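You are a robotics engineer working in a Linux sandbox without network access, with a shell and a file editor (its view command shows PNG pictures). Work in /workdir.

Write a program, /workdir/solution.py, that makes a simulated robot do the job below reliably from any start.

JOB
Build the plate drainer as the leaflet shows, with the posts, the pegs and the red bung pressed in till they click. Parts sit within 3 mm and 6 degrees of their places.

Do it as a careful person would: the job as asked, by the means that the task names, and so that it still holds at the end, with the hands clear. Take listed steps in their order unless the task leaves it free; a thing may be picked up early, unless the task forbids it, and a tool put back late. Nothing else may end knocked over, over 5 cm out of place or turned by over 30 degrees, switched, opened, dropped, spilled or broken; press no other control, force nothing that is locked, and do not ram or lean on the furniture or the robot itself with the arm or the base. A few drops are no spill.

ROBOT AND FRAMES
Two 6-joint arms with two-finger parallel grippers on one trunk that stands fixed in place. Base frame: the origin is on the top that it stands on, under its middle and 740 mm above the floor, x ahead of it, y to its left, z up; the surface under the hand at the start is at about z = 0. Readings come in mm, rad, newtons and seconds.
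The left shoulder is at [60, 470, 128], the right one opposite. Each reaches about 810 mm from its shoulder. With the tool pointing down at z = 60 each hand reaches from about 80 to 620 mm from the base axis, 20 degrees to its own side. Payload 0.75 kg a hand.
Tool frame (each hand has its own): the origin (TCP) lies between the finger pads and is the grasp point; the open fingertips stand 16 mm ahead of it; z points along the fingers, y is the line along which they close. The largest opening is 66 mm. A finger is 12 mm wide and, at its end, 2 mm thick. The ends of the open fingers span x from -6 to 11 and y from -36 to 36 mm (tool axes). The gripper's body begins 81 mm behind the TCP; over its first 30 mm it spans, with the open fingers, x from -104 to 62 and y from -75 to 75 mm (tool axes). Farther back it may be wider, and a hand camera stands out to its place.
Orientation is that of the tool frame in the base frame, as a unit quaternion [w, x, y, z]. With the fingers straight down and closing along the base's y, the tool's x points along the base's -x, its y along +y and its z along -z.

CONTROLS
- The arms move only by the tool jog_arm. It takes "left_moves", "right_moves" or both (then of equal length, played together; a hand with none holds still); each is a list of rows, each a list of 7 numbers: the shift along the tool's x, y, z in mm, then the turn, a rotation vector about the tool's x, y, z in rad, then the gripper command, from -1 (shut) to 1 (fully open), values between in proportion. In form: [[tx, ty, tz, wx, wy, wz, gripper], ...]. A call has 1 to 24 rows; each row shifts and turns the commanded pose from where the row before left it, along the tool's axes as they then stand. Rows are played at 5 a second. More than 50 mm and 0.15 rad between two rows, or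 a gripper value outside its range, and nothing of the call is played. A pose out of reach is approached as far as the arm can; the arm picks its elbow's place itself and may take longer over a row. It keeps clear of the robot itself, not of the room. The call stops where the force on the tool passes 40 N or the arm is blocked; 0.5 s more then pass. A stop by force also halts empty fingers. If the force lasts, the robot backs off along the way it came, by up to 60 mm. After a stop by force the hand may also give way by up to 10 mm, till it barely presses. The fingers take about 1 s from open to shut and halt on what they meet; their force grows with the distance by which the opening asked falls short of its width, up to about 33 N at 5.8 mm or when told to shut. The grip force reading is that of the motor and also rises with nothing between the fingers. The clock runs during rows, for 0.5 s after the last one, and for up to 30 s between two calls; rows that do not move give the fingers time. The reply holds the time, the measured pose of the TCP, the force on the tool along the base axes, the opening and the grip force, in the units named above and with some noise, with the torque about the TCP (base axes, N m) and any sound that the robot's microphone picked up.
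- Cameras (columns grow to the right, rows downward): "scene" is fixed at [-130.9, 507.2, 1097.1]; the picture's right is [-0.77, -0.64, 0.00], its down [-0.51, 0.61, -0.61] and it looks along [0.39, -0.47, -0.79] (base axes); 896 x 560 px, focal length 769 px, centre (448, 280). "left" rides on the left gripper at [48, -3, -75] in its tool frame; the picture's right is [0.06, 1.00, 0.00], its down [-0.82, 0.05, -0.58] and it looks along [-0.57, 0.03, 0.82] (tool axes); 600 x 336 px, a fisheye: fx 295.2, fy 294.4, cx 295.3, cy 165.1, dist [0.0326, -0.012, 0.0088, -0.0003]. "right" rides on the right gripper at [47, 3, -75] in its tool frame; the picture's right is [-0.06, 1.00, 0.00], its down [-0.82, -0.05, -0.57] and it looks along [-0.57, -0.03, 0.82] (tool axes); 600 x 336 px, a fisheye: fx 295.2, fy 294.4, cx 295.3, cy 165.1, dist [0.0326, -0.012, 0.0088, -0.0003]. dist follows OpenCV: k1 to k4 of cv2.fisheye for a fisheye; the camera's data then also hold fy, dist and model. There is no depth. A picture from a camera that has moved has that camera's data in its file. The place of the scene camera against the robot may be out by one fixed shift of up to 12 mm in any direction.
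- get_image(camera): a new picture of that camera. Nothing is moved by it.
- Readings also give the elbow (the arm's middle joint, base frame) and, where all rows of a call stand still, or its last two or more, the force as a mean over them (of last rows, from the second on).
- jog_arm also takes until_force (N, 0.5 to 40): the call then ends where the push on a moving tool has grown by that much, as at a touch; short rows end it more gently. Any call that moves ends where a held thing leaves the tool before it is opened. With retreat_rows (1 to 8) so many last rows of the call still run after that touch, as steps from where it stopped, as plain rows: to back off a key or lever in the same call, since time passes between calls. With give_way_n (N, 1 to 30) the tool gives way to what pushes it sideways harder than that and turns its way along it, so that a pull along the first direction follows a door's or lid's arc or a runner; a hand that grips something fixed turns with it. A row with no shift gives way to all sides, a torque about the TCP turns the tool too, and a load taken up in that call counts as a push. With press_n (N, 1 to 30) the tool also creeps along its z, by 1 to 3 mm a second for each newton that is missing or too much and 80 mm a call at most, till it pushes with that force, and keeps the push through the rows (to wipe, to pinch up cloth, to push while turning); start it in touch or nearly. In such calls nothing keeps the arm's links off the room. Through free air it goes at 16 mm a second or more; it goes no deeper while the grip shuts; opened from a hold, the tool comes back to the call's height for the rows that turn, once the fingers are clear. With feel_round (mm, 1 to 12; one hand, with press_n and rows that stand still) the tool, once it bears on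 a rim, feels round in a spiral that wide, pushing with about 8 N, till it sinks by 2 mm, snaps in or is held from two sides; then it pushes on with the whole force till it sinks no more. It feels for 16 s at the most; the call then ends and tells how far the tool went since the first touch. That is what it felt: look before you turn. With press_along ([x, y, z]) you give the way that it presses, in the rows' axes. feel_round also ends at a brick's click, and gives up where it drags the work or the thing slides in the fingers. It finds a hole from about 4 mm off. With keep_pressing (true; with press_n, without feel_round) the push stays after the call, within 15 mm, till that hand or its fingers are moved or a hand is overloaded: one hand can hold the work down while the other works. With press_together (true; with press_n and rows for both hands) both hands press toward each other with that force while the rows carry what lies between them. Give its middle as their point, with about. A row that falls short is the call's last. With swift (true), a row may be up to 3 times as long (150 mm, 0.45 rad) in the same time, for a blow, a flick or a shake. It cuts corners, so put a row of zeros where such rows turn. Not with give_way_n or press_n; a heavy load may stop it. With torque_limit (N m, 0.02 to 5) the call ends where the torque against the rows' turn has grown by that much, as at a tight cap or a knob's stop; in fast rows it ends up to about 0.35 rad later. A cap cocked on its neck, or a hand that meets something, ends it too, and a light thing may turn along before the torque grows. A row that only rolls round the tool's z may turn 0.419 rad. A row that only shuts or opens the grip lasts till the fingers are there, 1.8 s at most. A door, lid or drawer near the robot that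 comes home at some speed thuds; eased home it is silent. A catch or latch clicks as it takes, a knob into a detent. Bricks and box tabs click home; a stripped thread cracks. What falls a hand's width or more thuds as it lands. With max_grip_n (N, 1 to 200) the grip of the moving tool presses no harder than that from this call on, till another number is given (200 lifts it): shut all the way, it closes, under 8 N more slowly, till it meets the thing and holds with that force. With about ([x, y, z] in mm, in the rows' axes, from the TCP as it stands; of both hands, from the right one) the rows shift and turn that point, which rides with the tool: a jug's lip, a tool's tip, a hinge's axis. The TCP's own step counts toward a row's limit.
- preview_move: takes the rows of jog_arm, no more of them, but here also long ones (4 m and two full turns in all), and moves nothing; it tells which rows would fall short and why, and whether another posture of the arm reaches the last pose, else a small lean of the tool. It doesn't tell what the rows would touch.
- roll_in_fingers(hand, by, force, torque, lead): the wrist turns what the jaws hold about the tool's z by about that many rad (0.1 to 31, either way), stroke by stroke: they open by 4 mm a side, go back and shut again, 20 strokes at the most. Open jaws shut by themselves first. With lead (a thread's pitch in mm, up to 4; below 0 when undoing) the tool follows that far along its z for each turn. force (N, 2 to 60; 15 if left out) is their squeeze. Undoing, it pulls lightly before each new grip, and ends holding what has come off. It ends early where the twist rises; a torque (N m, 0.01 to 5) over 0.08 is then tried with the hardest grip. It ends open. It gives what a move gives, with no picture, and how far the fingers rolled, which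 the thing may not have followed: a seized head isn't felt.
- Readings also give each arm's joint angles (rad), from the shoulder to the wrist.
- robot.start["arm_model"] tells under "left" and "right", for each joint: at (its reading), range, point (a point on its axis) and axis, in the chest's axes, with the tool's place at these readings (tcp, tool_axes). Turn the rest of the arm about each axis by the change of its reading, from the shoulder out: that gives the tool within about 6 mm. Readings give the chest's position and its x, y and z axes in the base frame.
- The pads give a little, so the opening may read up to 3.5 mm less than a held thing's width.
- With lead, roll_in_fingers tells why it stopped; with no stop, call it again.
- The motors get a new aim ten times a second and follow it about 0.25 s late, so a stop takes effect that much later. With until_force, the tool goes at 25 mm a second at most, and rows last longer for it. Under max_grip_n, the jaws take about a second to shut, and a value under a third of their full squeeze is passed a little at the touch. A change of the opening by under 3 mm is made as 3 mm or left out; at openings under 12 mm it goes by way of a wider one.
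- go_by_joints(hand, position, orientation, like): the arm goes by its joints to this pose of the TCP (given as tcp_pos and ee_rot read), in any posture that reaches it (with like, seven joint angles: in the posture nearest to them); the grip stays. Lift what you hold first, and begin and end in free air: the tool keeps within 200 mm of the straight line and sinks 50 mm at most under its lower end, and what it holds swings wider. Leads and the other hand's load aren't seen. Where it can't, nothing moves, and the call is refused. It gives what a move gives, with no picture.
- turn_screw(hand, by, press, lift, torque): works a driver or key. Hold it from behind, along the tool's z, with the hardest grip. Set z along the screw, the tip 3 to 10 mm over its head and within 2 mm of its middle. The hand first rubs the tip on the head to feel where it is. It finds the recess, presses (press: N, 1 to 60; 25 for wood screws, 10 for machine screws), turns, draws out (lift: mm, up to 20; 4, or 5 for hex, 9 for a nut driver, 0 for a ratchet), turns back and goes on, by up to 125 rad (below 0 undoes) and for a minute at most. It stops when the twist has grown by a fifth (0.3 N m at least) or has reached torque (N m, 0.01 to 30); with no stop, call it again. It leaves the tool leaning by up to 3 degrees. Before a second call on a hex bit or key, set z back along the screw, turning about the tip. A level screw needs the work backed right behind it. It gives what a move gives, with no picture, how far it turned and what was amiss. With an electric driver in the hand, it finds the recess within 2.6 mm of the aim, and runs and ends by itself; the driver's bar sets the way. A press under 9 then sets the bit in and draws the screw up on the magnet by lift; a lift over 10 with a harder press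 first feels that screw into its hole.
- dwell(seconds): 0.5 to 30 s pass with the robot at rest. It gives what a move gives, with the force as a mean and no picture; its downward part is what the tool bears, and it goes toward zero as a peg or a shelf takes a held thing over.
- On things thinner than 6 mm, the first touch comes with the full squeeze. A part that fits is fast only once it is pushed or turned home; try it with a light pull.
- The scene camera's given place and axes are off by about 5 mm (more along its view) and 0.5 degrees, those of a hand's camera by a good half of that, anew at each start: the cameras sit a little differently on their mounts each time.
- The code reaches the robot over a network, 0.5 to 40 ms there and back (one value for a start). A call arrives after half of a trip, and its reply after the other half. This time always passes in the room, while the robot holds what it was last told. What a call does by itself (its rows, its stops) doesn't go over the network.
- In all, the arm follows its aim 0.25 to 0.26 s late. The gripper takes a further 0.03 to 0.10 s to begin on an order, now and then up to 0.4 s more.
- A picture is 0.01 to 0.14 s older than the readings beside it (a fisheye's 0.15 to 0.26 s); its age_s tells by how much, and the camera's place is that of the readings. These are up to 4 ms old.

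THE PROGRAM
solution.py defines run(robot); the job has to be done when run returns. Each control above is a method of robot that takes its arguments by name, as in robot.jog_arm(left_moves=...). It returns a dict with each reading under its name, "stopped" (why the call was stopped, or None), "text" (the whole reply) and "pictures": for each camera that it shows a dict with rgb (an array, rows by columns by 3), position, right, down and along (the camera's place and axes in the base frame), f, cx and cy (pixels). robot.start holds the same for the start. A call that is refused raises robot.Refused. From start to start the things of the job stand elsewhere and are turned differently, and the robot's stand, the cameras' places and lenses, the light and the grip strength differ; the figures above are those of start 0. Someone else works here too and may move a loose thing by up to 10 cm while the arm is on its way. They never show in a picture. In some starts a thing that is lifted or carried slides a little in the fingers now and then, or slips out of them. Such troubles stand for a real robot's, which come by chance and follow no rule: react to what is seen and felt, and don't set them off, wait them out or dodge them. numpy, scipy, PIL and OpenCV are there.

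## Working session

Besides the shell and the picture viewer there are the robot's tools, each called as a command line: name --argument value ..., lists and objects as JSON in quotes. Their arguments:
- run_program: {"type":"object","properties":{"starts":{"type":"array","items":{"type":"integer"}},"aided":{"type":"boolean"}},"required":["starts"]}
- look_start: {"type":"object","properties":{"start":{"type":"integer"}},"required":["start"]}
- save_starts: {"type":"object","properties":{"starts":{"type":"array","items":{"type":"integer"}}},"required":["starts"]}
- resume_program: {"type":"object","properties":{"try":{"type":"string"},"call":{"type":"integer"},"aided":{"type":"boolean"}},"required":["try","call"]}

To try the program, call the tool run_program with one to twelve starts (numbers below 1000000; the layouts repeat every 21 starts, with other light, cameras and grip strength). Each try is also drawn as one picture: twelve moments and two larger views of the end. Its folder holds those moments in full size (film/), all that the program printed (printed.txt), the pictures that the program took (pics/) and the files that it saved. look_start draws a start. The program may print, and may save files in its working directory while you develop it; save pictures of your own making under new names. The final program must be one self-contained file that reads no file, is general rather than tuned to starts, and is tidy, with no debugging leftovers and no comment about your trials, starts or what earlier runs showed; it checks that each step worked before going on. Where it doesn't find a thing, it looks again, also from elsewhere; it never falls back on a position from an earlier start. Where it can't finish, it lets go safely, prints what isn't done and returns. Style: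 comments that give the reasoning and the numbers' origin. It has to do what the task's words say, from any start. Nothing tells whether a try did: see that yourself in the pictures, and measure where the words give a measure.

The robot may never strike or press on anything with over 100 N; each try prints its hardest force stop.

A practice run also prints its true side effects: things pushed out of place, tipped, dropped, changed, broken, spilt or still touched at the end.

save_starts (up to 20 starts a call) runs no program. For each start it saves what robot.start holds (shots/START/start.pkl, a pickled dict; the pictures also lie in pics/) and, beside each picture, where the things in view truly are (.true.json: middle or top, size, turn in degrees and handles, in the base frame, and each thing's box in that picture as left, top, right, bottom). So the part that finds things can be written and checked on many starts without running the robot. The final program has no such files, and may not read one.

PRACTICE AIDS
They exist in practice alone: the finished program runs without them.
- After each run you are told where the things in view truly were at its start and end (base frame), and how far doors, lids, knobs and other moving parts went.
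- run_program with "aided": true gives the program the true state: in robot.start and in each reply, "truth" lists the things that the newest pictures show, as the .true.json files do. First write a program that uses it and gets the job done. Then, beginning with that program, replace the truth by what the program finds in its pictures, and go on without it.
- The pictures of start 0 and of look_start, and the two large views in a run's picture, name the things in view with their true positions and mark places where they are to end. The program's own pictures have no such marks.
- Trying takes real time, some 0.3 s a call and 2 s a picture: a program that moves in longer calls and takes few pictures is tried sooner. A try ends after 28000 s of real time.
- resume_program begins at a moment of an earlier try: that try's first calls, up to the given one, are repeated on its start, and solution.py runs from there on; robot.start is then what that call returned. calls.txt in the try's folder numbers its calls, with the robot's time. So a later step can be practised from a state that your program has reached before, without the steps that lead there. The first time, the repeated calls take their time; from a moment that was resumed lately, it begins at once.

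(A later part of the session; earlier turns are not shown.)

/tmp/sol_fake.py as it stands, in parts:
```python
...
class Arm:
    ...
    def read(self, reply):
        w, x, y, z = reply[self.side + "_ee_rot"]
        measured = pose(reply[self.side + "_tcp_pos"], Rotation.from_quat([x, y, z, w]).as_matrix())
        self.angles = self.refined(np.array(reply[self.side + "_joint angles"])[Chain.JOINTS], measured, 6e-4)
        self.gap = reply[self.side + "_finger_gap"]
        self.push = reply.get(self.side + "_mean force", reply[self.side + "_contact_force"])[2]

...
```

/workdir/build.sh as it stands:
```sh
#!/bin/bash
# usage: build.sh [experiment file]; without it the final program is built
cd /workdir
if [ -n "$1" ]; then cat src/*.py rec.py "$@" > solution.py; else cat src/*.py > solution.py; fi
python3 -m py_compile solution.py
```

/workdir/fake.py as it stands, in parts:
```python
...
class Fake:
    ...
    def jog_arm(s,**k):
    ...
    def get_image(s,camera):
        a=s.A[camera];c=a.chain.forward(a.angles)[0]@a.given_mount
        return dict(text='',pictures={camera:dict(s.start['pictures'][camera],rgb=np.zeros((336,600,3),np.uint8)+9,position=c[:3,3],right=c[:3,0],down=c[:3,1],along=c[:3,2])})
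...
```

```bash
cd /workdir; sed -n '193,262p' runs/013_start69/trace.txt | cut -c1-150
```

```text
> install hoop #88 t=171.9 cpu=175
> pick right hoop grasp[11]  #88 t=171.9 cpu=177
> reach_for right hoop grasp[11]  #89 t=186.2 cpu=179
   [91] r stand n=658 s=0.56 [ 0.2 -1.2 -0.7] [-0.1 -0.   0. ] 
   [91] r hoop n=100 s=0.37 [ 0.   0.1 -0.1] [-0.  -0.1 -0.2] REJECTED
< reach_for [-0.4  -0.22  0.18  0.   -0.   -0.  ]
> fit hoop hoop #98 t=203.3 cpu=181
> watch hoop  #99 t=210.5 cpu=181
< watch [ 0.62  0.91  0.7   0.88  1.52 -1.57]
   [100] l base n=787 s=0.66 [ 0.4 -0.3  1.2] [-0.2 -0.1  0.1] 
   [101] r base n=470 s=0.81 [ 1.  -0.7  0.4] [-0.  -0.1  0.1] 
   [100] l hoop n=130 s=0.57 [-1.7 -1.   0.8] [-0.4  0.8  0.4] 
   [101] r hoop n=61 s=0.24 [ 0.2 -0.3 -0.3] [0.  0.1 0.2] REJECTED
   [103] l base n=788 s=0.66 [-0.1 -0.1  0.5] [-0.1 -0.1 -0.1] 
   [104] r base n=460 s=0.80 [ 0.9 -0.6  0.4] [-0.  -0.1  0.1] 
   [103] l hoop n=130 s=0.61 [-1.2  0.2  0.2] [-0.   0.3 -0.2] 
   [104] r hoop n=58 s=0.27 [-0.3 -0.   0. ] [-0.  -0.1 -0.1] REJECTED
> lower hoop  24 -1.5 #105 t=219.4 cpu=184
    105 [-1.1  0.2  8.8 -1.1  0.3  8.7] F [0.9 1.5 2.8] gap 3.5 lag [-6  3  8  7 -7 -6] 
    106 [0.4 0.  4.8 0.4 0.2 4.7] F [1.5 1.6 2.7] gap 3.5 lag [ 1  3  0 -4  5  5] 
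    107 [-0.3 -0.2  4.1 -0.2 -0.3  3.7] F [1.6 1.2 2.5] gap 3.5 lag [ 3  2  1 -5  1  3] 
    108 [-0.5 -0.9  1.2 -0.5 -1.1  0.8] F [0.8 1.2 3.2] gap 3.5 lag [ 4  7  5 -4 -7  2] 
    109 [0.6 0.6 0.3 0.6 0.5 0.4] F [1.  2.5 6.3] gap 3.5 lag [ 3  9  9 -3 -5  2] 
    110 [ 1.   4.8 -0.4  1.   5.   0.6] F [-1.4 -0.9  8.1] gap 3.5 lag [-3 11 12 -3  3 -3] 
    111 [ 1.7  7.7 -1.1  1.6  8.1  0.7] F [ 1.9  3.2 18. ] gap 3.5 lag [-9 18 17 -4  4 -2] 
< lower 23.8321439882614
   [113] l base n=780 s=0.67 [0.2 0.  0.4] [-0.1 -0.1 -0. ] 
   [114] r base n=430 s=0.81 [ 0.1 -0.   0.1] [ 0.  -0.   0.1] 
   [113] l hoop n=131 s=0.58 [-1.1  0.1 -0.2] [0.  0.4 0.1] 
   [114] r hoop n=62 s=0.27 [-0.3 -0.2  0.1] [-0.  -0.1 -0.1] REJECTED
   [116] l base n=781 s=0.68 [ 0.  -0.1  0.2] [-0.1 -0.  -0.1] 
   [117] r base n=429 s=0.81 [ 0.  -0.3  0.3] [-0.  -0.   0.1] 
   [116] l hoop n=131 s=0.62 [-0.5 -0.4 -0.2] [-0.2 -0.   0. ] 
   [117] r hoop n=67 s=0.29 [ 1.  -0.8 -0.1] [-0.1 -0.2  0.6] REJECTED
> lower hoop  24 -1.5 #118 t=236.5 cpu=186
    118 [ 1.  -0.9  9.6  1.  -1.5  9.3] F [8.5 8.1 0.4] gap 3.5 lag [  6 -23   7  -1  -5  -4] 
    119 [ 0.7 -0.9  7.7  0.8 -1.   7.9] F [6.4 7.6 0.5] gap 3.5 lag [  3 -22   8   0  -6  -2] 
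    120 [-0.8 -0.   4.  -0.8  0.1  4.2] F [7.1 7.5 0.3] gap 3.5 lag [  0 -21   4   2  -2  -2] 
    121 [-0.5 -0.5  2.9 -0.5 -0.1  3.1] F [6.3 7.5 0.7] gap 3.5 lag [ -1 -21   5  -1  -4   3] 
    122 [2.  0.3 3.  2.  0.1 3.9] F [5.8 6.9 0.5] gap 3.5 lag [ -1 -20   7   3   0  -1] 
    123 [ 0.5 -1.3 -0.7  0.5 -1.5 -0. ] F [7.4 9.  0.7] gap 3.5 lag [ -1 -20  -1   6   3  -4] 
    124 [-0.2 -0.5 -0.2 -0.2 -0.6 -0.4] F [-5.9 -6.4  0.9] gap 3.5 lag [ 3  4 -5  0  0 -2] 
    125 [ 1.3  2.4 -0.5  1.3  2.4  0.1] F [ 0.8 -0.2  6.2] gap 3.5 lag [ 1  8  7 -3  4  2] 
    126 [ 1.4  3.3 -0.8  1.4  3.4  0.1] F [-1.   0.7 11.5] gap 3.5 lag [-4 10 12 -2 -1  1] 
< lower 23.65468810616907
> watch hoop  #128 t=252.3 cpu=186
< watch [ 1.25  0.37  1.92 -1.92  0.56  2.19]
   [130] l base n=780 s=0.62 [-0.6 -0.5  0. ] [-0.1 -0.   0.2] 
   [131] r base n=449 s=0.81 [0.7 0.3 0.3] [ 0.  -0.  -0.1] 
   [130] l hoop n=128 s=0.57 [-3.4 -2.7  0.5] [-1.1  1.3 -1.3] 
   [131] r hoop n=62 s=0.16 [-0.3  0.2  0.1] [-0.  0.  0.] REJECTED
   [133] l base n=783 s=0.63 [-0.1  0.2  0.4] [-0.  -0.   0.1] 
   [134] r base n=428 s=0.81 [ 0.9 -0.2  0.3] [ 0.  -0.1 -0.2] 
   [133] l hoop n=129 s=0.55 [-0.5 -1.1  0.8] [-0.  -0.3  0. ] 
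   [134] r hoop n=64 s=0.16 [-0.5 -0.1  0.1] [-0.1  0.   0.2] REJECTED
> lower hoop  24 -1.5 #135 t=263.7 cpu=189
    135 [ 0.8 -1.6  8.2  0.8 -1.5  7.9] F [-0.2 -0.3  3.1] gap 3.5 lag [ 6  0  9  0 -8  3] 
    136 [ 0.8 -1.4  7.6  0.8 -1.3  7.2] F [-0.8 -0.8  2.9] gap 3.5 lag [  5   1  11  -2 -11   5] 
    137 [ 1.2 -0.7  4.1  1.2 -0.8  4. ] F [1.1 1.3 4. ] gap 3.5 lag [ 5  1  4 -4  1  4] 
    138 [-0.8  1.3  3.6 -0.8  1.6  3.6] F [1.3 0.6 3.6] gap 3.5 lag [-1  1  7 -3 -2  3] 
    139 [-0.7  0.7  1.9 -0.7  0.6  2. ] F [-0.5  0.7  3.7] gap 3.5 lag [-5  1  5  1 -2 -2] 
    140 [-0.5  0.8  1.8 -0.5  0.7  1.9] F [ 1.4 -0.9  4.5] gap 3.5 lag [-5  1  7  4 -3 -6] 
    141 [1.1 2.1 0.8 1.1 2.  1.4] F [1.8 3.2 7.9] gap 3.5 lag [-4  5  6  3  5 -5] 
    142 [0.4 2.5 0.9 0.4 3.  1.3] F [-0.6  1.   7.5] gap 3.5 lag [-3  8 12 -3 -4  4] 
    143 [-0.7  3.7  0.6 -0.7  4.1  0.8] F [-1.3 -0.5 10.7] gap 3.5 lag [ -4  10  17  -9 -10   4] 
< lower 24.705485875509325
   [145] l base n=797 s=0.61 [-0.2 -0.3 -0.2] [-0.1 -0.   0. ] 
   [146] r base n=440 s=0.82 [0.3 0.3 0.2] [ 0.  -0.  -0.1] 
   [145] l hoop n=128 s=0.56 [-0.9 -2.2 -0.6] [-1.4 -0.1 -0.4] 
   [146] r hoop n=58 s=0.19 [-0.3  0.3 -0.2] [ 0.1 -0.1 -0.1] REJECTED
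```

```bash
cd /workdir; python3 ov.py w=900 runs/013_start69 103 104 d=0 103 104; sed -n '262,400p' runs/013_start69/trace.txt | grep -v "base n\|^    [0-9]" | cut -c1-110 | tail -32
```

```text
> shows_in hoop hoop 4 #200 t=348.2 cpu=197
   [200] l hoop n=106 s=0.53 [ 1.6  7.8 -0.2] [ 5.5 -0.3  2.9] 
   [201] r hoop n=66 s=0.15 [ 0.6  0.4 -0.2] [ 0.   0.  -0.3] REJECTED
< shows_in False
   [203] l hoop n=130 s=0.54 [ 2.3 -0.1 -0.2] [ 0.3 -1.1  0.6] 
   [204] r hoop n=66 s=0.15 [0.5 0.3 0.1] [-0.   0.2 -0.1] REJECTED
   [206] l hoop n=128 s=0.53 [-0.6 -0.6  0.1] [-0.1  0.2  0.5] 
   [207] r hoop n=65 s=0.15 [0.5 0.4 0.1] [-0.1  0.3 -0.1] REJECTED
> lower hoop  24 -1.5 #208 t=355.9 cpu=200
< lower 22.692358544394644
!  fit the hoop does not go in
> recover #217 t=369.7 cpu=200
> fit hoop hoop #218 t=370.8 cpu=202
> watch hoop  #220 t=379.3 cpu=202
< watch [ 0.63  0.92  0.68  0.88  1.53 -1.56]
   [221] l hoop n=130 s=0.59 [-7.2  2.7  1.2] [-0.   4.1  0.7] 
   [222] r hoop n=82 s=0.20 [0.5 0.2 0.1] [0.  0.2 0.1] REJECTED
   [224] l hoop n=130 s=0.65 [-2.1 -0.7  0.3] [-0.3  0.8  0.5] 
   [225] r hoop n=83 s=0.18 [0.  0.9 0. ] [-0.   0.  -0.1] REJECTED
> lower hoop  24 -1.5 #226 t=388.6 cpu=205
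< lower 0.07073165070801224
> press right 12 -0.6292683492919877 #239 t=406.2 cpu=205
> shows_in hoop hoop 4 #240 t=407.6 cpu=205
   [240] l hoop n=96 s=0.67 [-3.4  1.  -0.7] [ 0.4  2.5 -0.2] 
   [241] r hoop n=70 s=0.27 [-0.2  0.   0.3] [ 0.1  0.6 -0.1] REJECTED
< shows_in True
< fit False
> inspect hoop hoop #244 t=412.5 cpu=205
   [244] l hoop n=110 s=0.68 [ 0.1  0.5 -0.6] [-0.   1.7  0.5] 
   [245] r hoop n=84 s=0.37 [0.4 0.2 0.5] [ 0.1  0.7 -0. ] REJECTED
< inspect (np.float64(0.6461565947675677), np.float64(-0.5819999058545406), np.float64(0.02442471218460573))
> install hoop #246 t=412.5 cpu=206
```

View /workdir/v/a.png

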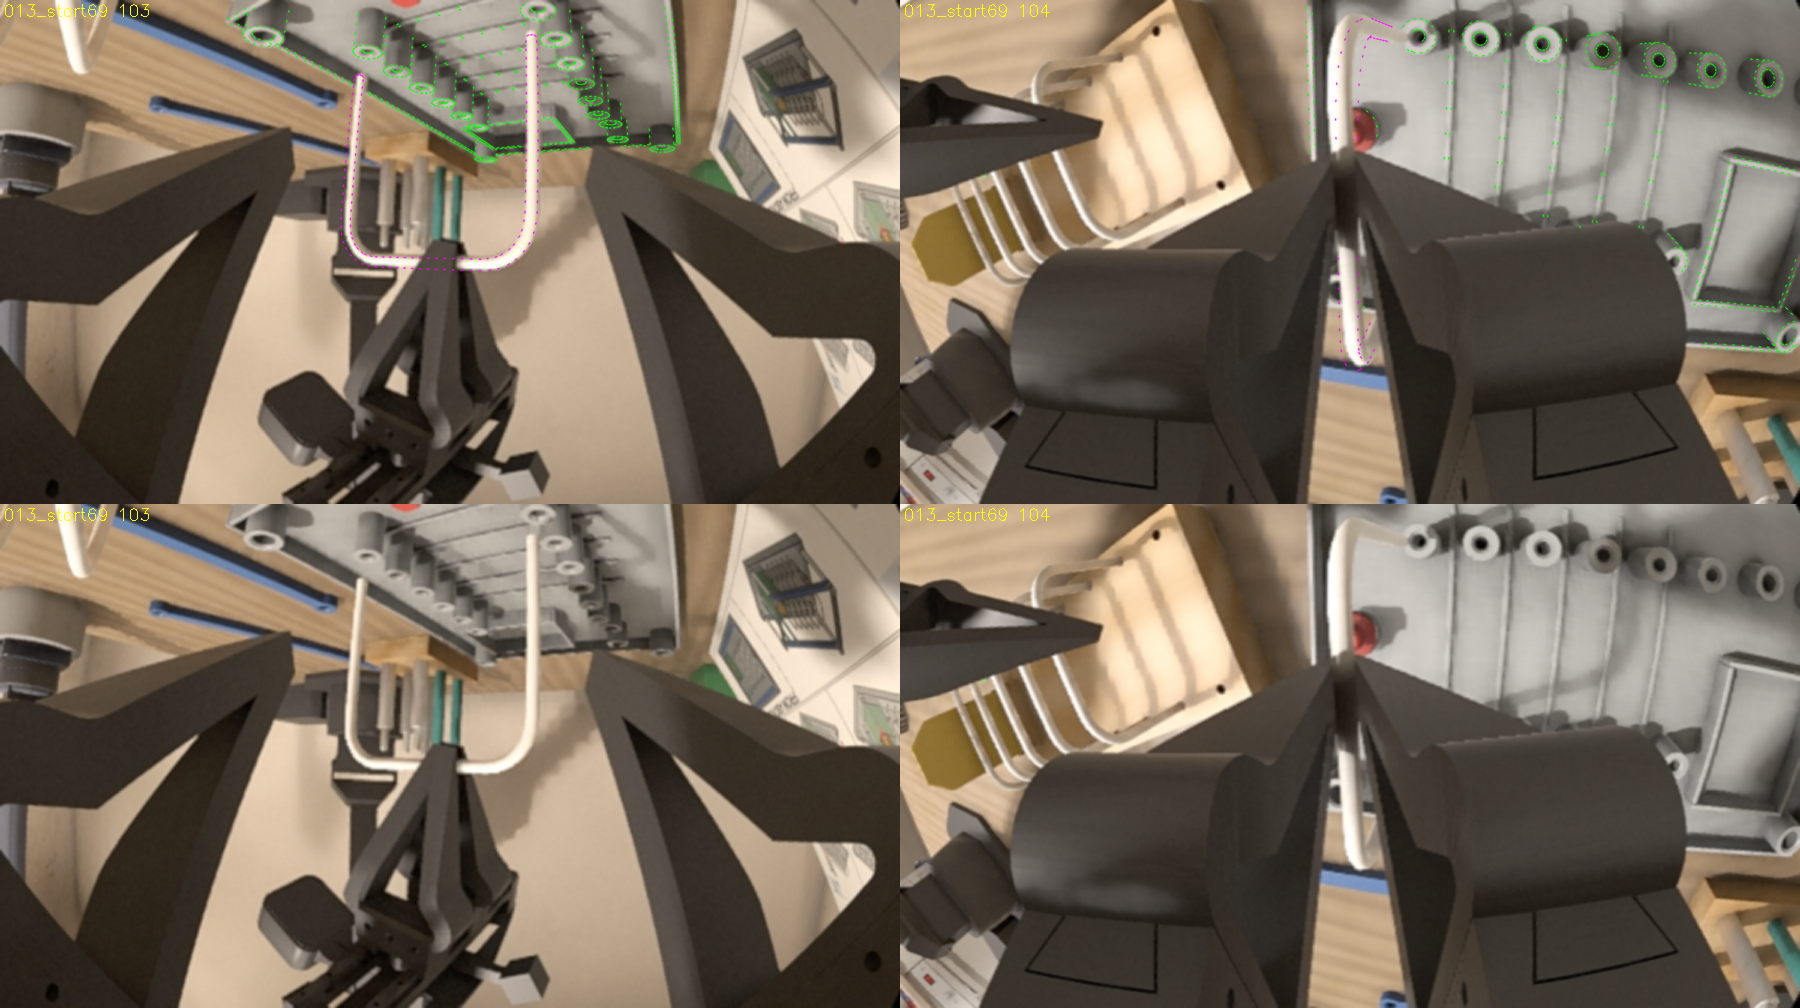

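```bash
cd /workdir; cat > st.py <<'E'
"""st.py RUNS: attempts for each part"""
import sys,re
for run in sys.argv[1:]:
    out=[];cur=None
    try:L=open(run+'/trace.txt').read().split('\n')
    except Exception:continue
    for l in L:
        if l.startswith('> install'):
            k=l.split()[2];cur=[{'long':'L','short':'S','bung':'B','hoop':'h','peg':'g','caddy':'C','divider':'D','post':'p'}[k],''];out.append(cur)
        elif cur:
            for key,c in(('> lower','.'),('> set_down','v'),('> pick','^'),('> press_home','P'),('> hunt','?'),('> recover','!')):
                if l.startswith(key):cur[1]+=c
            if 'left the tool' in l and l.startswith('    '):cur[1]+='X'
            elif 'stopped' in l and l.startswith('    '):cur[1]+='F'
    t=[l for l in L if ' cpu=' in l][-1].split()[-2:]
    print(run.split('start')[1],' '.join(a+('' if b=='^.' else b) for a,b in out),*t)
E
python3 st.py runs/013*;  sed -n '762,1040p' runs/013_start69/trace.txt | grep -v "base n" | cut -c1-120 | awk '/^    [0-9]/{k=k $0 "\n"; last=$0; next} /< lower/{print last} {print}' | head -70
```

```text
63  t=28.4 cpu=99
64  t=29.2 cpu=152
65 B^!?^!?^!?^!?^!?^! t=252.9 cpu=207
66 B^!?^. h^.. h h h h h^... g g^... C^...!^. D^^. p p p p L^X!?^. L^!?!?!?^!?!?! t=2175.7 cpu=564
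67 B h h h h^... h h g^.. g C D^^. p p p p L L^v.^. S S^X!?^v.^. t=1549.0 cpu=414
68  t=27.9 cpu=56
69 B h^.......!. h h h h^^. h^^. g g C^.. D^^.......!.... p p p p L L S S^v.^. t=1807.2 cpu=455
70 B h h h h h h g g C^.!^. D^^.... p p p p L L S S^v.^. t=1503.0 cpu=395
> install divider #563 t=965.8 cpu=294
> pick left divider grasp[5]  #563 t=965.8 cpu=296
> reach_for left divider grasp[5]  #564 t=973.7 cpu=296
   [567] l stand n=142 s=0.79 [ 0.  -0.4  0. ] [-0.   0.   0.1] 
   [567] l divider n=55 s=0.75 [ 0.1  0.1 -0. ] [-0.  -0.1 -0.1] 
< reach_for [ 0.43 -0.38 -0.12  0.   -0.   -0.  ]
> pick right divider grasp[2]  #575 t=997.6 cpu=298
> reach_for right divider grasp[2]  #575 t=997.6 cpu=298
   [577] r divider n=46 s=0.68 [0.3 0.  0.1] [ 0.2 -0.1  0.4] 
< reach_for [ 0.5  -0.91  0.59  0.01 -0.   -0.  ]
> fit divider divider #588 t=1018.5 cpu=300
> watch divider  #589 t=1025.5 cpu=300
< watch [ 1.4   0.87  0.8  -1.    0.82  1.14]
   [591] l caddy n=153 s=0.69 [-0.9  0.  -0.4] [0.1 0.1 0. ] 
   [592] r caddy n=82 s=0.82 [ 0.1 -0.1  0.1] [-0. -0. -0.] 
   [591] l divider n=67 s=0.80 [ 0.9 -2.1  0.2] [-1.8  0.   0.3] 
   [592] r divider n=30 s=0.74 [-0.1 -0.1  0. ] [-0.1 -0.1 -0.1] 
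   [594] l caddy n=142 s=0.71 [-0.3 -0.3 -0.3] [-0.   0.1 -0. ] 
   [595] r caddy n=87 s=0.85 [-0.   0.1  0. ] [ 0.  -0.  -0.1] 
   [594] l divider n=67 s=0.72 [ 0.8 -0.4  0. ] [-0.1 -0.2  0. ] 
   [595] r divider n=30 s=0.65 [-0.  -0.1  0.1] [-0.  -0.  -0.1] 
> lower divider  82 -1.5 #596 t=1038.5 cpu=305
    601 [ 0.8 -0.3 -4.4  0.8 -0.3 -4.4] F [3.  2.8 9.4] gap 2.9 lag [ 3  6 10  0 -6  3] 
< lower 77.62616580570817
> press right 12 76.92616580570817 #602 t=1048.3 cpu=305
> shows_in divider divider 4 #604 t=1051.1 cpu=305
   [604] l caddy n=109 s=0.69 [ 0.7 -0.3  0.1] [ 0.   0.  -0.1] 
   [605] r caddy n=80 s=0.82 [0.5 0.2 0.1] [ 0. -0. -0.] 
   [604] l divider n=73 s=0.83 [ 0.1 -0.1 -0.1] [-0.1  0.   0.1] 
   [605] r divider n=30 s=0.75 [-0.2  0.1  0.1] [0.1 0.1 0. ] 
< shows_in False
   [607] l caddy n=153 s=0.68 [ 0.6 -0.4  0. ] [ 0.   0.  -0.1] 
   [608] r caddy n=80 s=0.83 [0.5 0.3 0.1] [ 0. -0. -0.] 
   [607] l divider n=72 s=0.81 [ 0.2 -0.1 -0.1] [-0.   0.   0.1] 
   [608] r divider n=30 s=0.73 [ 0.  -0.1  0. ] [-0.  -0.  -0.1] 
   [610] l caddy n=144 s=0.70 [ 0.2 -0.2 -0.1] [-0.  0. -0.] 
   [611] r caddy n=87 s=0.84 [0.3 0.2 0.1] [ 0.  -0.  -0.1] 
   [610] l divider n=66 s=0.80 [0.5 0.1 0.1] [ 0.  -0.1  0. ] 
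   [611] r divider n=30 s=0.73 [-0.1 -0.1  0. ] [ 0.   0.  -0.1] 
> lower divider  82 -1.5 #612 t=1058.2 cpu=310
    620 [ 1.6  0.5 -4.4  1.6  0.5 -4.6] F [-0.2  0.4 15.6] gap 2.9 lag [ -3  18  15   6 -10   2] 
< lower 77.51983922443243
> press right 12 76.81983922443243 #621 t=1070.9 cpu=310
> shows_in divider divider 4 #622 t=1072.2 cpu=310
   [622] l caddy n=114 s=0.71 [-0.5  0.2 -0.1] [-0.  0. -0.] 
   [623] r caddy n=82 s=0.81 [-0.3  0.1  0.2] [ 0.   0.  -0.1] 
   [622] l divider n=73 s=0.84 [-0.4 -0.2 -0.2] [-0.2  0.2  0. ] 
   [623] r divider n=30 s=0.76 [-0.2  0.1  0.1] [0.1 0.1 0. ] 
< shows_in False
> watch divider  #625 t=1076.0 cpu=311
< watch [ 1.25  0.52  1.15 -0.31  0.64  0.34]
   [626] l caddy n=157 s=0.64 [ 0.6 -0.1  0.2] [-0. -0. -0.] 
   [627] r caddy n=82 s=0.71 [ 0.4 -0.2  0. ] [-0. -0. -0.] 
   [626] l divider n=119 s=0.84 [ 0.   0.1 -0.1] [-0.1  0.1 -0.1] 
   [627] r divider n=30 s=0.71 [ 0.  -0.2  0. ] [-0. -0. -0.] 
   [629] l caddy n=155 s=0.65 [ 0.6 -0.1  0.2] [-0. -0.  0.] 
   [630] r caddy n=86 s=0.76 [-0.2 -0.1  0.1] [-0.   0.  -0.1] 
   [629] l divider n=119 s=0.84 [-0.  -0.7  0. ] [-0.2  0.  -0. ] 
   [630] r divider n=30 s=0.70 [-0.  -0.1  0. ] [ 0.  -0.  -0.1] 
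> lower divider  82 -1.5 #631 t=1080.6 cpu=313
    637 [ 2.6  1.2 -4.7  2.7  1.2 -5.2] F [ 1.1  1.6 20.7] gap 2.9 lag [-1 18 15  5 -4  5] 
< lower 77.051092854182
> press right 12 76.351092854182 #638 t=1090.8 cpu=313
> shows_in divider divider 4 #639 t=1092.2 cpu=313
   [639] l caddy n=144 s=0.65 [0.6 0.2 0.2] [ 0. -0.  0.] 
   [640] r caddy n=85 s=0.76 [0.1 0.2 0. ] [ 0. -0. -0.] 
   [639] l divider n=117 s=0.84 [-0.6 -1.3  0.1] [-1.   0.4 -0.1] 
   [640] r divider n=30 s=0.81 [-0.1  0.1  0.1] [0.1 0.1 0.1] 
< shows_in False
   [642] l caddy n=154 s=0.62 [-0.1  0.2  0.1] [ 0. -0.  0.] 
```

```bash
cd /workdir; python3 ov.py w=900 c=200,0,400,130 runs/013_start69 595 605 d=0 595 605;  sed -n '762,1060p' runs/013_start69/trace.txt | grep -B5 "< lower" | grep "^    [0-9]\|< lower" | cut -c1-75 | awk '{printf "%s\n",$0}' | head -66
```

```text
    597 [-0.7 -0.7  6.4 -0.4 -0.7  6.4] F [6.8 6.  1.9] gap 2.9 lag [ -3 -1
    598 [0.3 0.2 4.2 0.2 0.2 4. ] F [8.2 8.3 2.7] gap 2.9 lag [ -3 -13   2 
    599 [-0.7  0.8  1.4 -0.8  0.8  1.3] F [0.3 0.  2.7] gap 2.9 lag [-3  8 
    600 [ 0.5  0.4 -2.3  0.5  0.4 -2.4] F [-0.1  1.3  2.5] gap 2.9 lag [ 0 
    601 [ 0.8 -0.3 -4.4  0.8 -0.3 -4.4] F [3.  2.8 9.4] gap 2.9 lag [ 3  6 
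< lower 77.62616580570817
    616 [-0.4 -0.3  1.4 -0.5 -0.3  1.4] F [8.  5.3 2.4] gap 2.9 lag [  2 -1
    617 [-0.7 -0.2 -0.1 -0.5 -0.2 -0.1] F [6.1 4.6 0.7] gap 2.9 lag [  1 -1
    618 [ 0.4  1.5 -1.5  0.7  1.5 -1.9] F [6.1 5.6 2.9] gap 2.9 lag [ -1 -1
    619 [ 0.7  0.4 -4.4  0.6  0.4 -4.6] F [7.7 6.9 5.9] gap 2.9 lag [ -3 -1
    620 [ 1.6  0.5 -4.4  1.6  0.5 -4.6] F [-0.2  0.4 15.6] gap 2.9 lag [ -3
< lower 77.51983922443243
    633 [0.3 0.2 4.9 0.4 0.2 4.9] F [6.9 3.9 1.7] gap 2.9 lag [ -2 -16   6 
    634 [ 0.2 -0.3  0.5  0.2 -0.3  0.5] F [5.6 5.1 2.7] gap 2.9 lag [ -2 -1
    635 [ 0.  -0.3 -1.8  0.1 -0.3 -1.8] F [5.7 5.3 2.3] gap 2.9 lag [ -2 -1
    636 [-0.1 -0.8 -4.6  0.  -0.8 -4.6] F [7.2 6.2 6.3] gap 2.9 lag [ -1 -1
    637 [ 2.6  1.2 -4.7  2.7  1.2 -5.2] F [ 1.1  1.6 20.7] gap 2.9 lag [-1 
< lower 77.051092854182
    650 [-0.3  0.3  3.8 -0.5  0.3  4. ] F [1.1 0.4 4.3] gap 2.9 lag [ 0  2 
    651 [-0.7 -0.2 -1.  -0.8 -0.2 -0.8] F [0.4 0.4 3.4] gap 2.9 lag [-3  2 
    652 [ 0.7 -0.  -3.9  0.7 -0.  -3.7] F [1.7 1.6 3.2] gap 2.9 lag [-1 -1 
    653 [ 0.5 -0.5 -5.1  0.4 -0.5 -4.9] F [3.5 1.9 7.5] gap 2.9 lag [ 3 -1 
    654 [ 2.2  0.  -5.2  2.2  0.  -5.3] F [ 3.9  1.8 15.4] gap 2.9 lag [  2
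< lower 76.76682703017616
    668 [-0.2  0.1  2.7 -0.1  0.1  2.5] F [7.3 5.7 1.7] gap 2.9 lag [ -2 -1
    669 [ 0.   0.3  0.3  0.2  0.3 -0. ] F [6.2 5.8 1.5] gap 2.9 lag [ -1 -1
    670 [ 0.  -0.5 -3.7  0.  -0.5 -3.7] F [0.  1.8 3.2] gap 2.9 lag [-1 10 
    671 [ 0.9 -0.5 -4.3  0.7 -0.5 -4.3] F [-2.2 -0.9  6.4] gap 2.9 lag [-1 
    672 [ 2.5  0.1 -4.6  2.5  0.1 -4.7] F [ 3.   3.3 21.8] gap 2.9 lag [ -1
< lower 77.35932412127335
    685 [ 0.8 -0.2  2.8  0.9 -0.1  2.8] F [1.8 0.4 4. ] gap 2.9 lag [ 3  0 
    686 [ 0.1 -0.6  1.6  0.2 -0.6  1.7] F [2.2 2.  3.4] gap 2.9 lag [ 3  0 
    687 [ 0.2 -0.2  1.3 -0.2 -0.2  1.4] F [1.5 0.6 3. ] gap 2.9 lag [ 3  0 
    688 [ 0.2  0.6  0.2 -0.   0.6  0.2] F [ 0.3 -1.1  3.1] gap 2.9 lag [ 1 
    689 [0.4 0.5 0.  0.2 0.5 0.1] F [ 3.2  2.  10.4] gap 2.9 lag [  1   0  
< lower 82.06896458551486
    699 [ 0.6 -0.1  2.7  0.6 -0.1  2.4] F [7.4 5.8 2.2] gap 2.9 lag [  2 -1
    700 [ 0.2 -0.8 -1.9  0.  -0.8 -2.1] F [9.6 7.1 1.8] gap 2.9 lag [  4 -1
    701 [-0.3  0.1 -2.  -0.2  0.1 -2.2] F [4.8 4.2 0.5] gap 2.9 lag [  3 -1
    702 [-0.2 -0.2 -4.3 -0.1 -0.2 -4.5] F [6.5 6.5 5.1] gap 2.9 lag [  1 -1
    703 [ 1.7  0.4 -4.4  2.   0.4 -4.7] F [-1.3  0.3 15.3] gap 2.9 lag [-5 
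< lower 77.4466100487052
    720 [ 0.2 -0.2  4.4  0.2 -0.2  4.7] F [0.7 1.6 3.5] gap 2.9 lag [-3 -2 
    721 [ 0.2  1.3 -0.9  0.3  1.3 -0.9] F [1.7 2.1 2. ] gap 2.9 lag [-2 -2 
    722 [ 0.6  0.4 -2.5  0.6  0.4 -2.5] F [1.1 0.8 2.6] gap 2.9 lag [-1 -2 
    723 [ 0.2 -0.1 -5.  -0.1 -0.1 -4.9] F [1.4 0.9 5.8] gap 2.9 lag [ 3 -3 
    724 [ 2.5  0.1 -5.   2.7  0.1 -5.2] F [ 3.7  4.4 17.4] gap 2.9 lag [ 1 
< lower 76.89244273617193
    737 [-0.8 -0.   2.9 -0.7  0.   3.1] F [-0.8 -0.5  2.5] gap 2.9 lag [ 2 
    738 [-0.4  0.4  1.9 -0.2  0.4  2. ] F [2.1 1.4 3.7] gap 2.9 lag [ 2  2 
    739 [-0.2  0.3  0.9 -0.1  0.3  1. ] F [0.5 0.6 2.9] gap 2.9 lag [ 2  2 
    740 [-0.4  0.2 -3.  -0.2  0.2 -2.9] F [ 0.8 -0.3  4. ] gap 2.9 lag [ 2 
    741 [ 0.9  0.2 -4.9  0.9  0.2 -4.8] F [ 4.8  4.8 12.8] gap 2.9 lag [-1 
< lower 77.13643124411576
```

View /workdir/v/a.png

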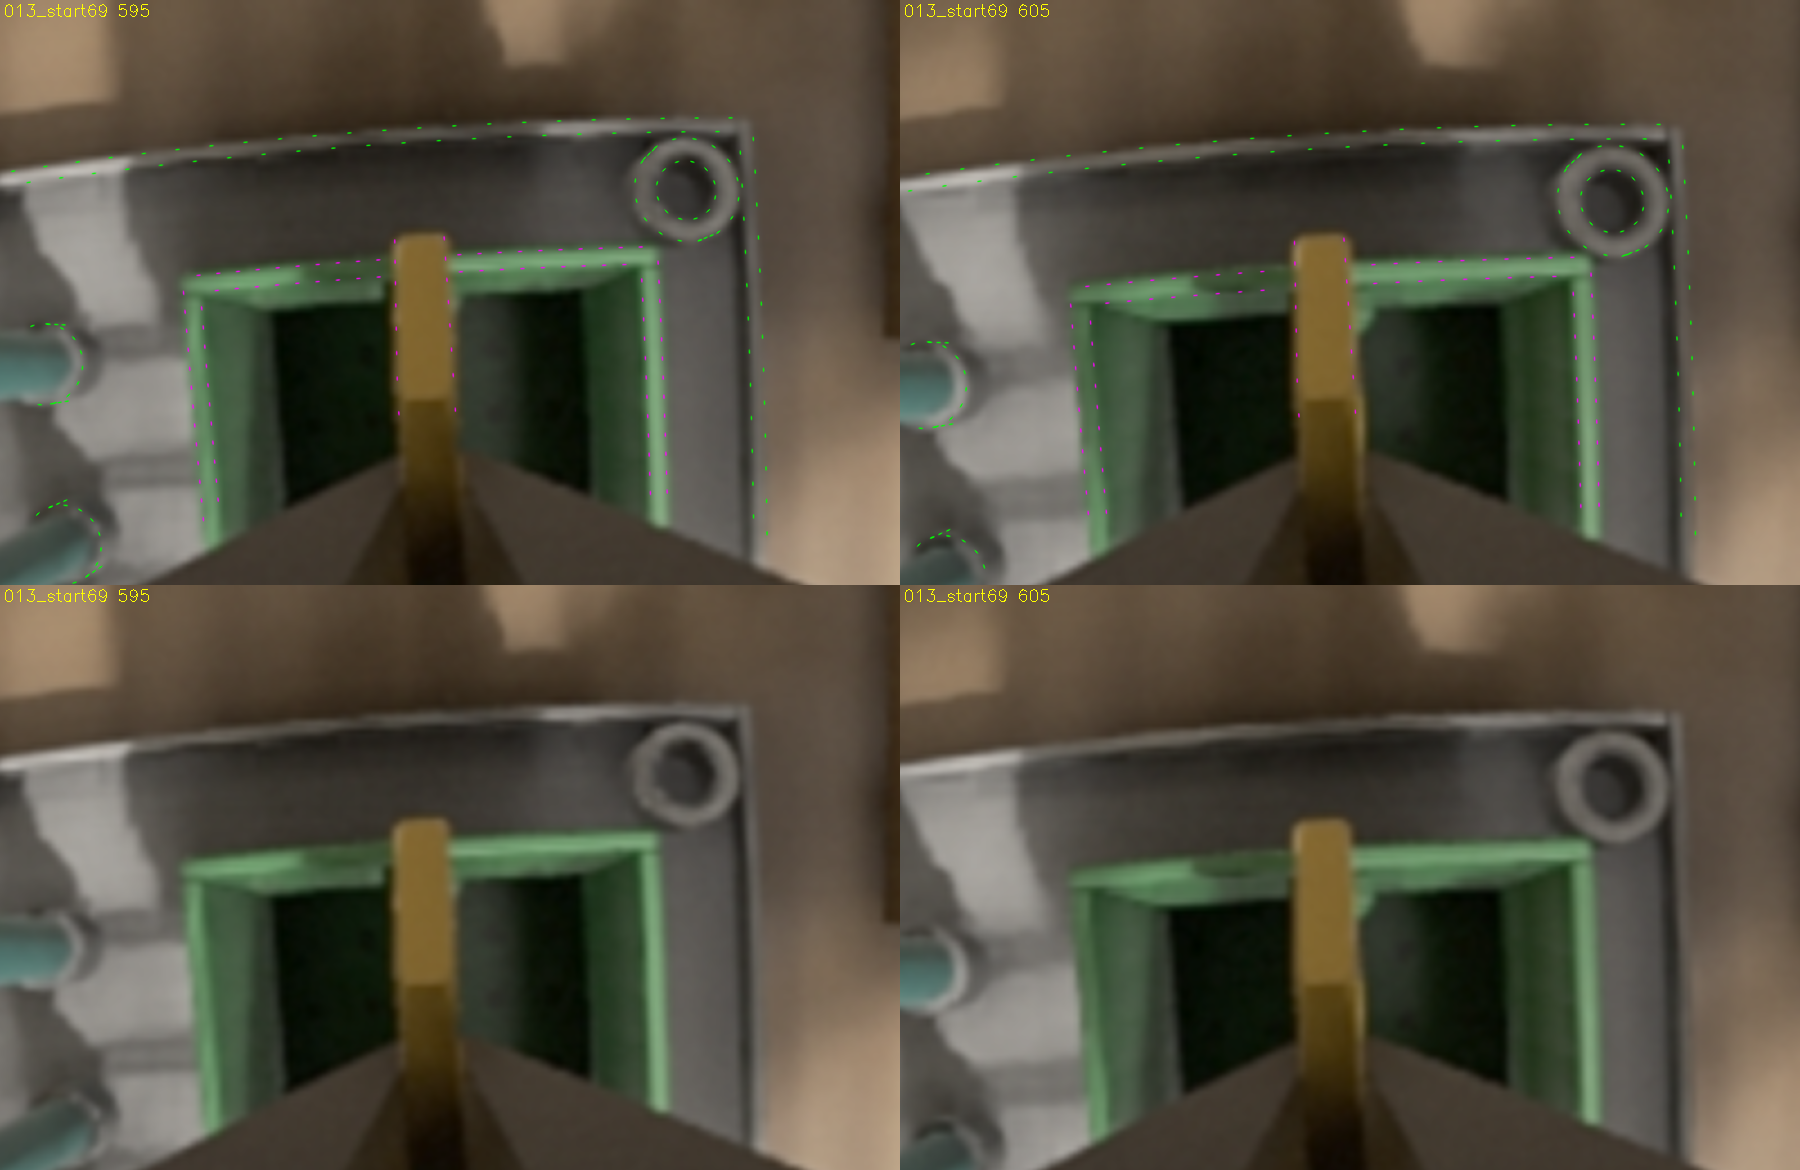

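```bash
cd /workdir; sed -n '598,603p' runs/013_start69/calls.txt | cut -c1-140; cat > solution.py <<'E'
import numpy as np,time
from scipy.spatial.transform import Rotation
def run(robot):
    o=robot.start;print(sorted(o.keys()))
    q=o['right_ee_rot'];R=Rotation.from_quat([*q[1:],q[0]]).as_matrix()
    def show(o):print(o['clock'],o['right_tcp_pos'],o['right_ee_rot'],o['right_contact_force'],o['right_finger_gap'],[l for l in o['text'].split('\n') if not l.startswith(('left','right','clock','chest'))])
    show(o)
    o=robot.jog_arm(right_moves=[[0,0,0,0,0,0,-1]]*3,press_n=7,feel_round=4,press_along=(R.T@[0,0,-1.]).tolist());show(o)
    robot.get_image(camera='left');robot.get_image(camera='right')
E
```

```text
598 1044.9 s jog_arm
599 1046.0 s jog_arm
600 1047.2 s jog_arm
601 1048.3 s jog_arm
602 1049.8 s jog_arm
603 1051.1 s jog_arm
```

resume_program --try "013_start69" --call 600

```text
start 69: the program ran to its end; ended at 1064 s after 3 calls; force stops 0; side effects: pr divider is still touched; picture: runs/014_start69/film.png
truly, at the start (base frame, mm): drainer base middle [399.0, -177.0, 16.0], turned -88.0 degrees; plate hoop middle [344.0, 174.0, 52.0], turned -66.0 degrees; plate hoop middle [356.0, 146.0, 52.0], turned -66.0 degrees; plate hoop middle [368.0, 119.0, 52.0], turned -66.0 degrees; plate hoop middle [380.0, 91.0, 52.0], turned -66.0 degrees; plate hoop middle [392.0, 64.0, 52.0], turned -66.0 degrees; plate hoop middle [405.0, 36.0, 52.0], turned -66.0 degrees; spoon caddy middle [567.0, -481.0, 43.0], turned 74.0 degrees; caddy divider middle [332.0, 201.0, 81.0], turned 24.0 degrees; long rail middle [233.0, -36.0, 5.0], turned -87.0 degrees; short rail middle [98.0, 222.0, 5.0], turned -19.0 degrees; long rail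 middle [130.0, -221.0, 5.0], turned 103.0 degrees; short rail middle [608.0, 153.0, 5.0], turned 118.0 degrees; drain bung middle [156.0, 37.0, 13.0], turned 52.0 degrees; corner post middle [213.0, -304.0, 60.0], turned -91.0 degrees; corner post middle [212.0, -349.0, 60.0], turned -91.0 degrees
truly, at the end (base frame, mm): drainer base middle [399.0, -177.0, 16.0], turned -88.0 degrees; plate hoop middle [400.0, -210.0, 56.0], turned -88.0 degrees; plate hoop middle [399.0, -184.0, 56.0], turned 92.0 degrees; plate hoop middle [398.0, -159.0, 56.0], turned -88.0 degrees; plate hoop middle [397.0, -133.0, 56.0], turned -88.0 degrees; plate hoop middle [396.0, -107.0, 56.0], turned -88.0 degrees; plate hoop middle [395.0, -79.0, 56.0], turned -88.0 degrees; spoon caddy middle [368.0, -264.0, 55.0], turned 92.0 degrees; caddy divider middle [366.0, -263.0, 133.0], turned -88.0 degrees; long rail middle [233.0, -36.0, 5.0], turned -87.0 degrees; short rail middle [98.0, 222.0, 5.0], turned -19.0 degrees; long rail middle [130.0, -221.0, 5.0], turned 103.0 degrees; short rail middle [608.0, 153.0, 5.0], turned 118.0 degrees; drain bung middle [394.0, -49.0, 22.0], turned 142.0 degrees; corner post middle [212.0, -304.0, 60.0], turned -91.0 degrees; corner post middle [211.0, -349.0, 60.0], turned -91.0 degrees
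['arm_model', 'chest axes', 'chest position', 'clock', 'left_contact_force', 'left_ee_rot', 'left_elbow', 'left_finger_gap', 'left_ft_torque', 'left_grasp_force', 'left_joint angles', 'left_tcp_pos', 'pictures', "right joints allow a turn about the tool's z of", 'right_contact_force', 'right_ee_rot', 'right_elbow', 'right_finger_gap', 'right_ft_torque', 'right_grasp_force', 'right_joint angles', 'right_tcp_pos', 'stopped', 'text']
1047.2 [372.8, -266.3, 191.5] [0.129, 0.701, -0.693, 0.109] [0.6, 0.6, 2.8] 2.9 []
1064.3 [367.6, -265.6, 184.1] [0.13, 0.699, -0.694, 0.112] [-2.1, -4.7, 0.7] 2.9 ['the right tool went since the first touch: [-5.9, 1.5, -5.2]']
```

```bash
cd /workdir; env | grep -i "thread\|OMP"; lscpu | grep -i "model name\|thread\|core\|mhz"; ./build.sh none.py; python3 -m cProfile -o /tmp/prof fake.py 7; python3 -c "
import pstats;pstats.Stats('/tmp/prof').sort_stats('cumtime').print_stats(45)" | cut -c1-150 | tail -47 | grep -v "built-in\|(g)"
```

```text
== 7
real time 147 from 16:32:06
        1    0.005    0.005  148.523  148.523 fake.py:1(<module>)
        1    0.000    0.000  146.851  146.851 <string>:2208(run)
        1    0.000    0.000  146.790  146.790 <string>:2121(run)
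        1    0.000    0.000  146.644  146.644 <string>:2111(build)
       19    0.001    0.000  146.584    7.715 <string>:2099(install)
       19    0.004    0.000  109.190    5.747 <string>:1946(fetch)
     2274    0.224    0.000   97.047    0.043 <string>:1370(visits)
      180    0.026    0.000   94.966    0.528 <string>:1712(holds)
     5583    0.355    0.000   91.694    0.016 <string>:1312(stretch)
    28942    0.494    0.000   62.438    0.002 <string>:1303(clearance)
    22275    1.010    0.000   50.327    0.002 <string>:997(solve)
   280521   24.412    0.000   49.359    0.000 <string>:869(forward)
   101963    5.920    0.000   47.682    0.000 <string>:936(true_frames)
       19    0.003    0.000   37.146    1.955 <string>:1849(fit)
       20    0.000    0.000   34.542    1.727 <string>:1960(choose)
    68605    0.137    0.000   32.721    0.000 <string>:948(true_pose)
       22    0.003    0.000   32.580    1.481 <string>:1962(options)
       84    0.006    0.000   30.886    0.368 <string>:1432(travel)
       84    0.034    0.000   26.160    0.311 <string>:1343(route)
    33358    1.855    0.000   23.854    0.001 <string>:960(balls)
      603    0.114    0.000   23.694    0.039 <string>:1324(passable)
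  1964824    2.958    0.000   23.382    0.000 <string>:30(rotation)
    28952    3.278    0.000   22.766    0.001 <string>:1294(gap)
  2057434   21.453    0.000   21.453    0.000 {Rodrigues}
     7436    0.074    0.000   21.433    0.003 <string>:1326(room)
    58654    8.004    0.000   18.745    0.000 <string>:1290(between)
       19    0.009    0.000   17.281    0.910 <string>:1776(watch)
    46148    0.562    0.000   13.936    0.000 <string>:878(slopes)
    75425    6.481    0.000   13.035    0.000 <string>:227(gap)
       21    0.002    0.000   12.235    0.583 <string>:1749(pick)
   733655   12.227    0.000   12.227    0.000 {method 'reduce' of 'numpy.ufunc' objects}
      402    0.057    0.000    8.420    0.021 <string>:1055(follow)
      465    0.014    0.000    7.418    0.016 <string>:2171(_play2)
      465    0.038    0.000    7.149    0.015 <string>:1017(play)
      711    0.073    0.000    6.478    0.009 <string>:1449(viewpoints)
      618    0.018    0.000    6.427    0.010 <string>:2136(f)
    92610    0.870    0.000    6.228    0.000 <string>:884(pose_error)
    15924    0.761    0.000    6.158    0.000 <string>:969(posture)
   771487    2.149    0.000    6.026    0.000 <string>:38(pose)
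       44    0.001    0.000    6.019    0.137 <string>:1445(park)

bash: lscpu: command not found
```

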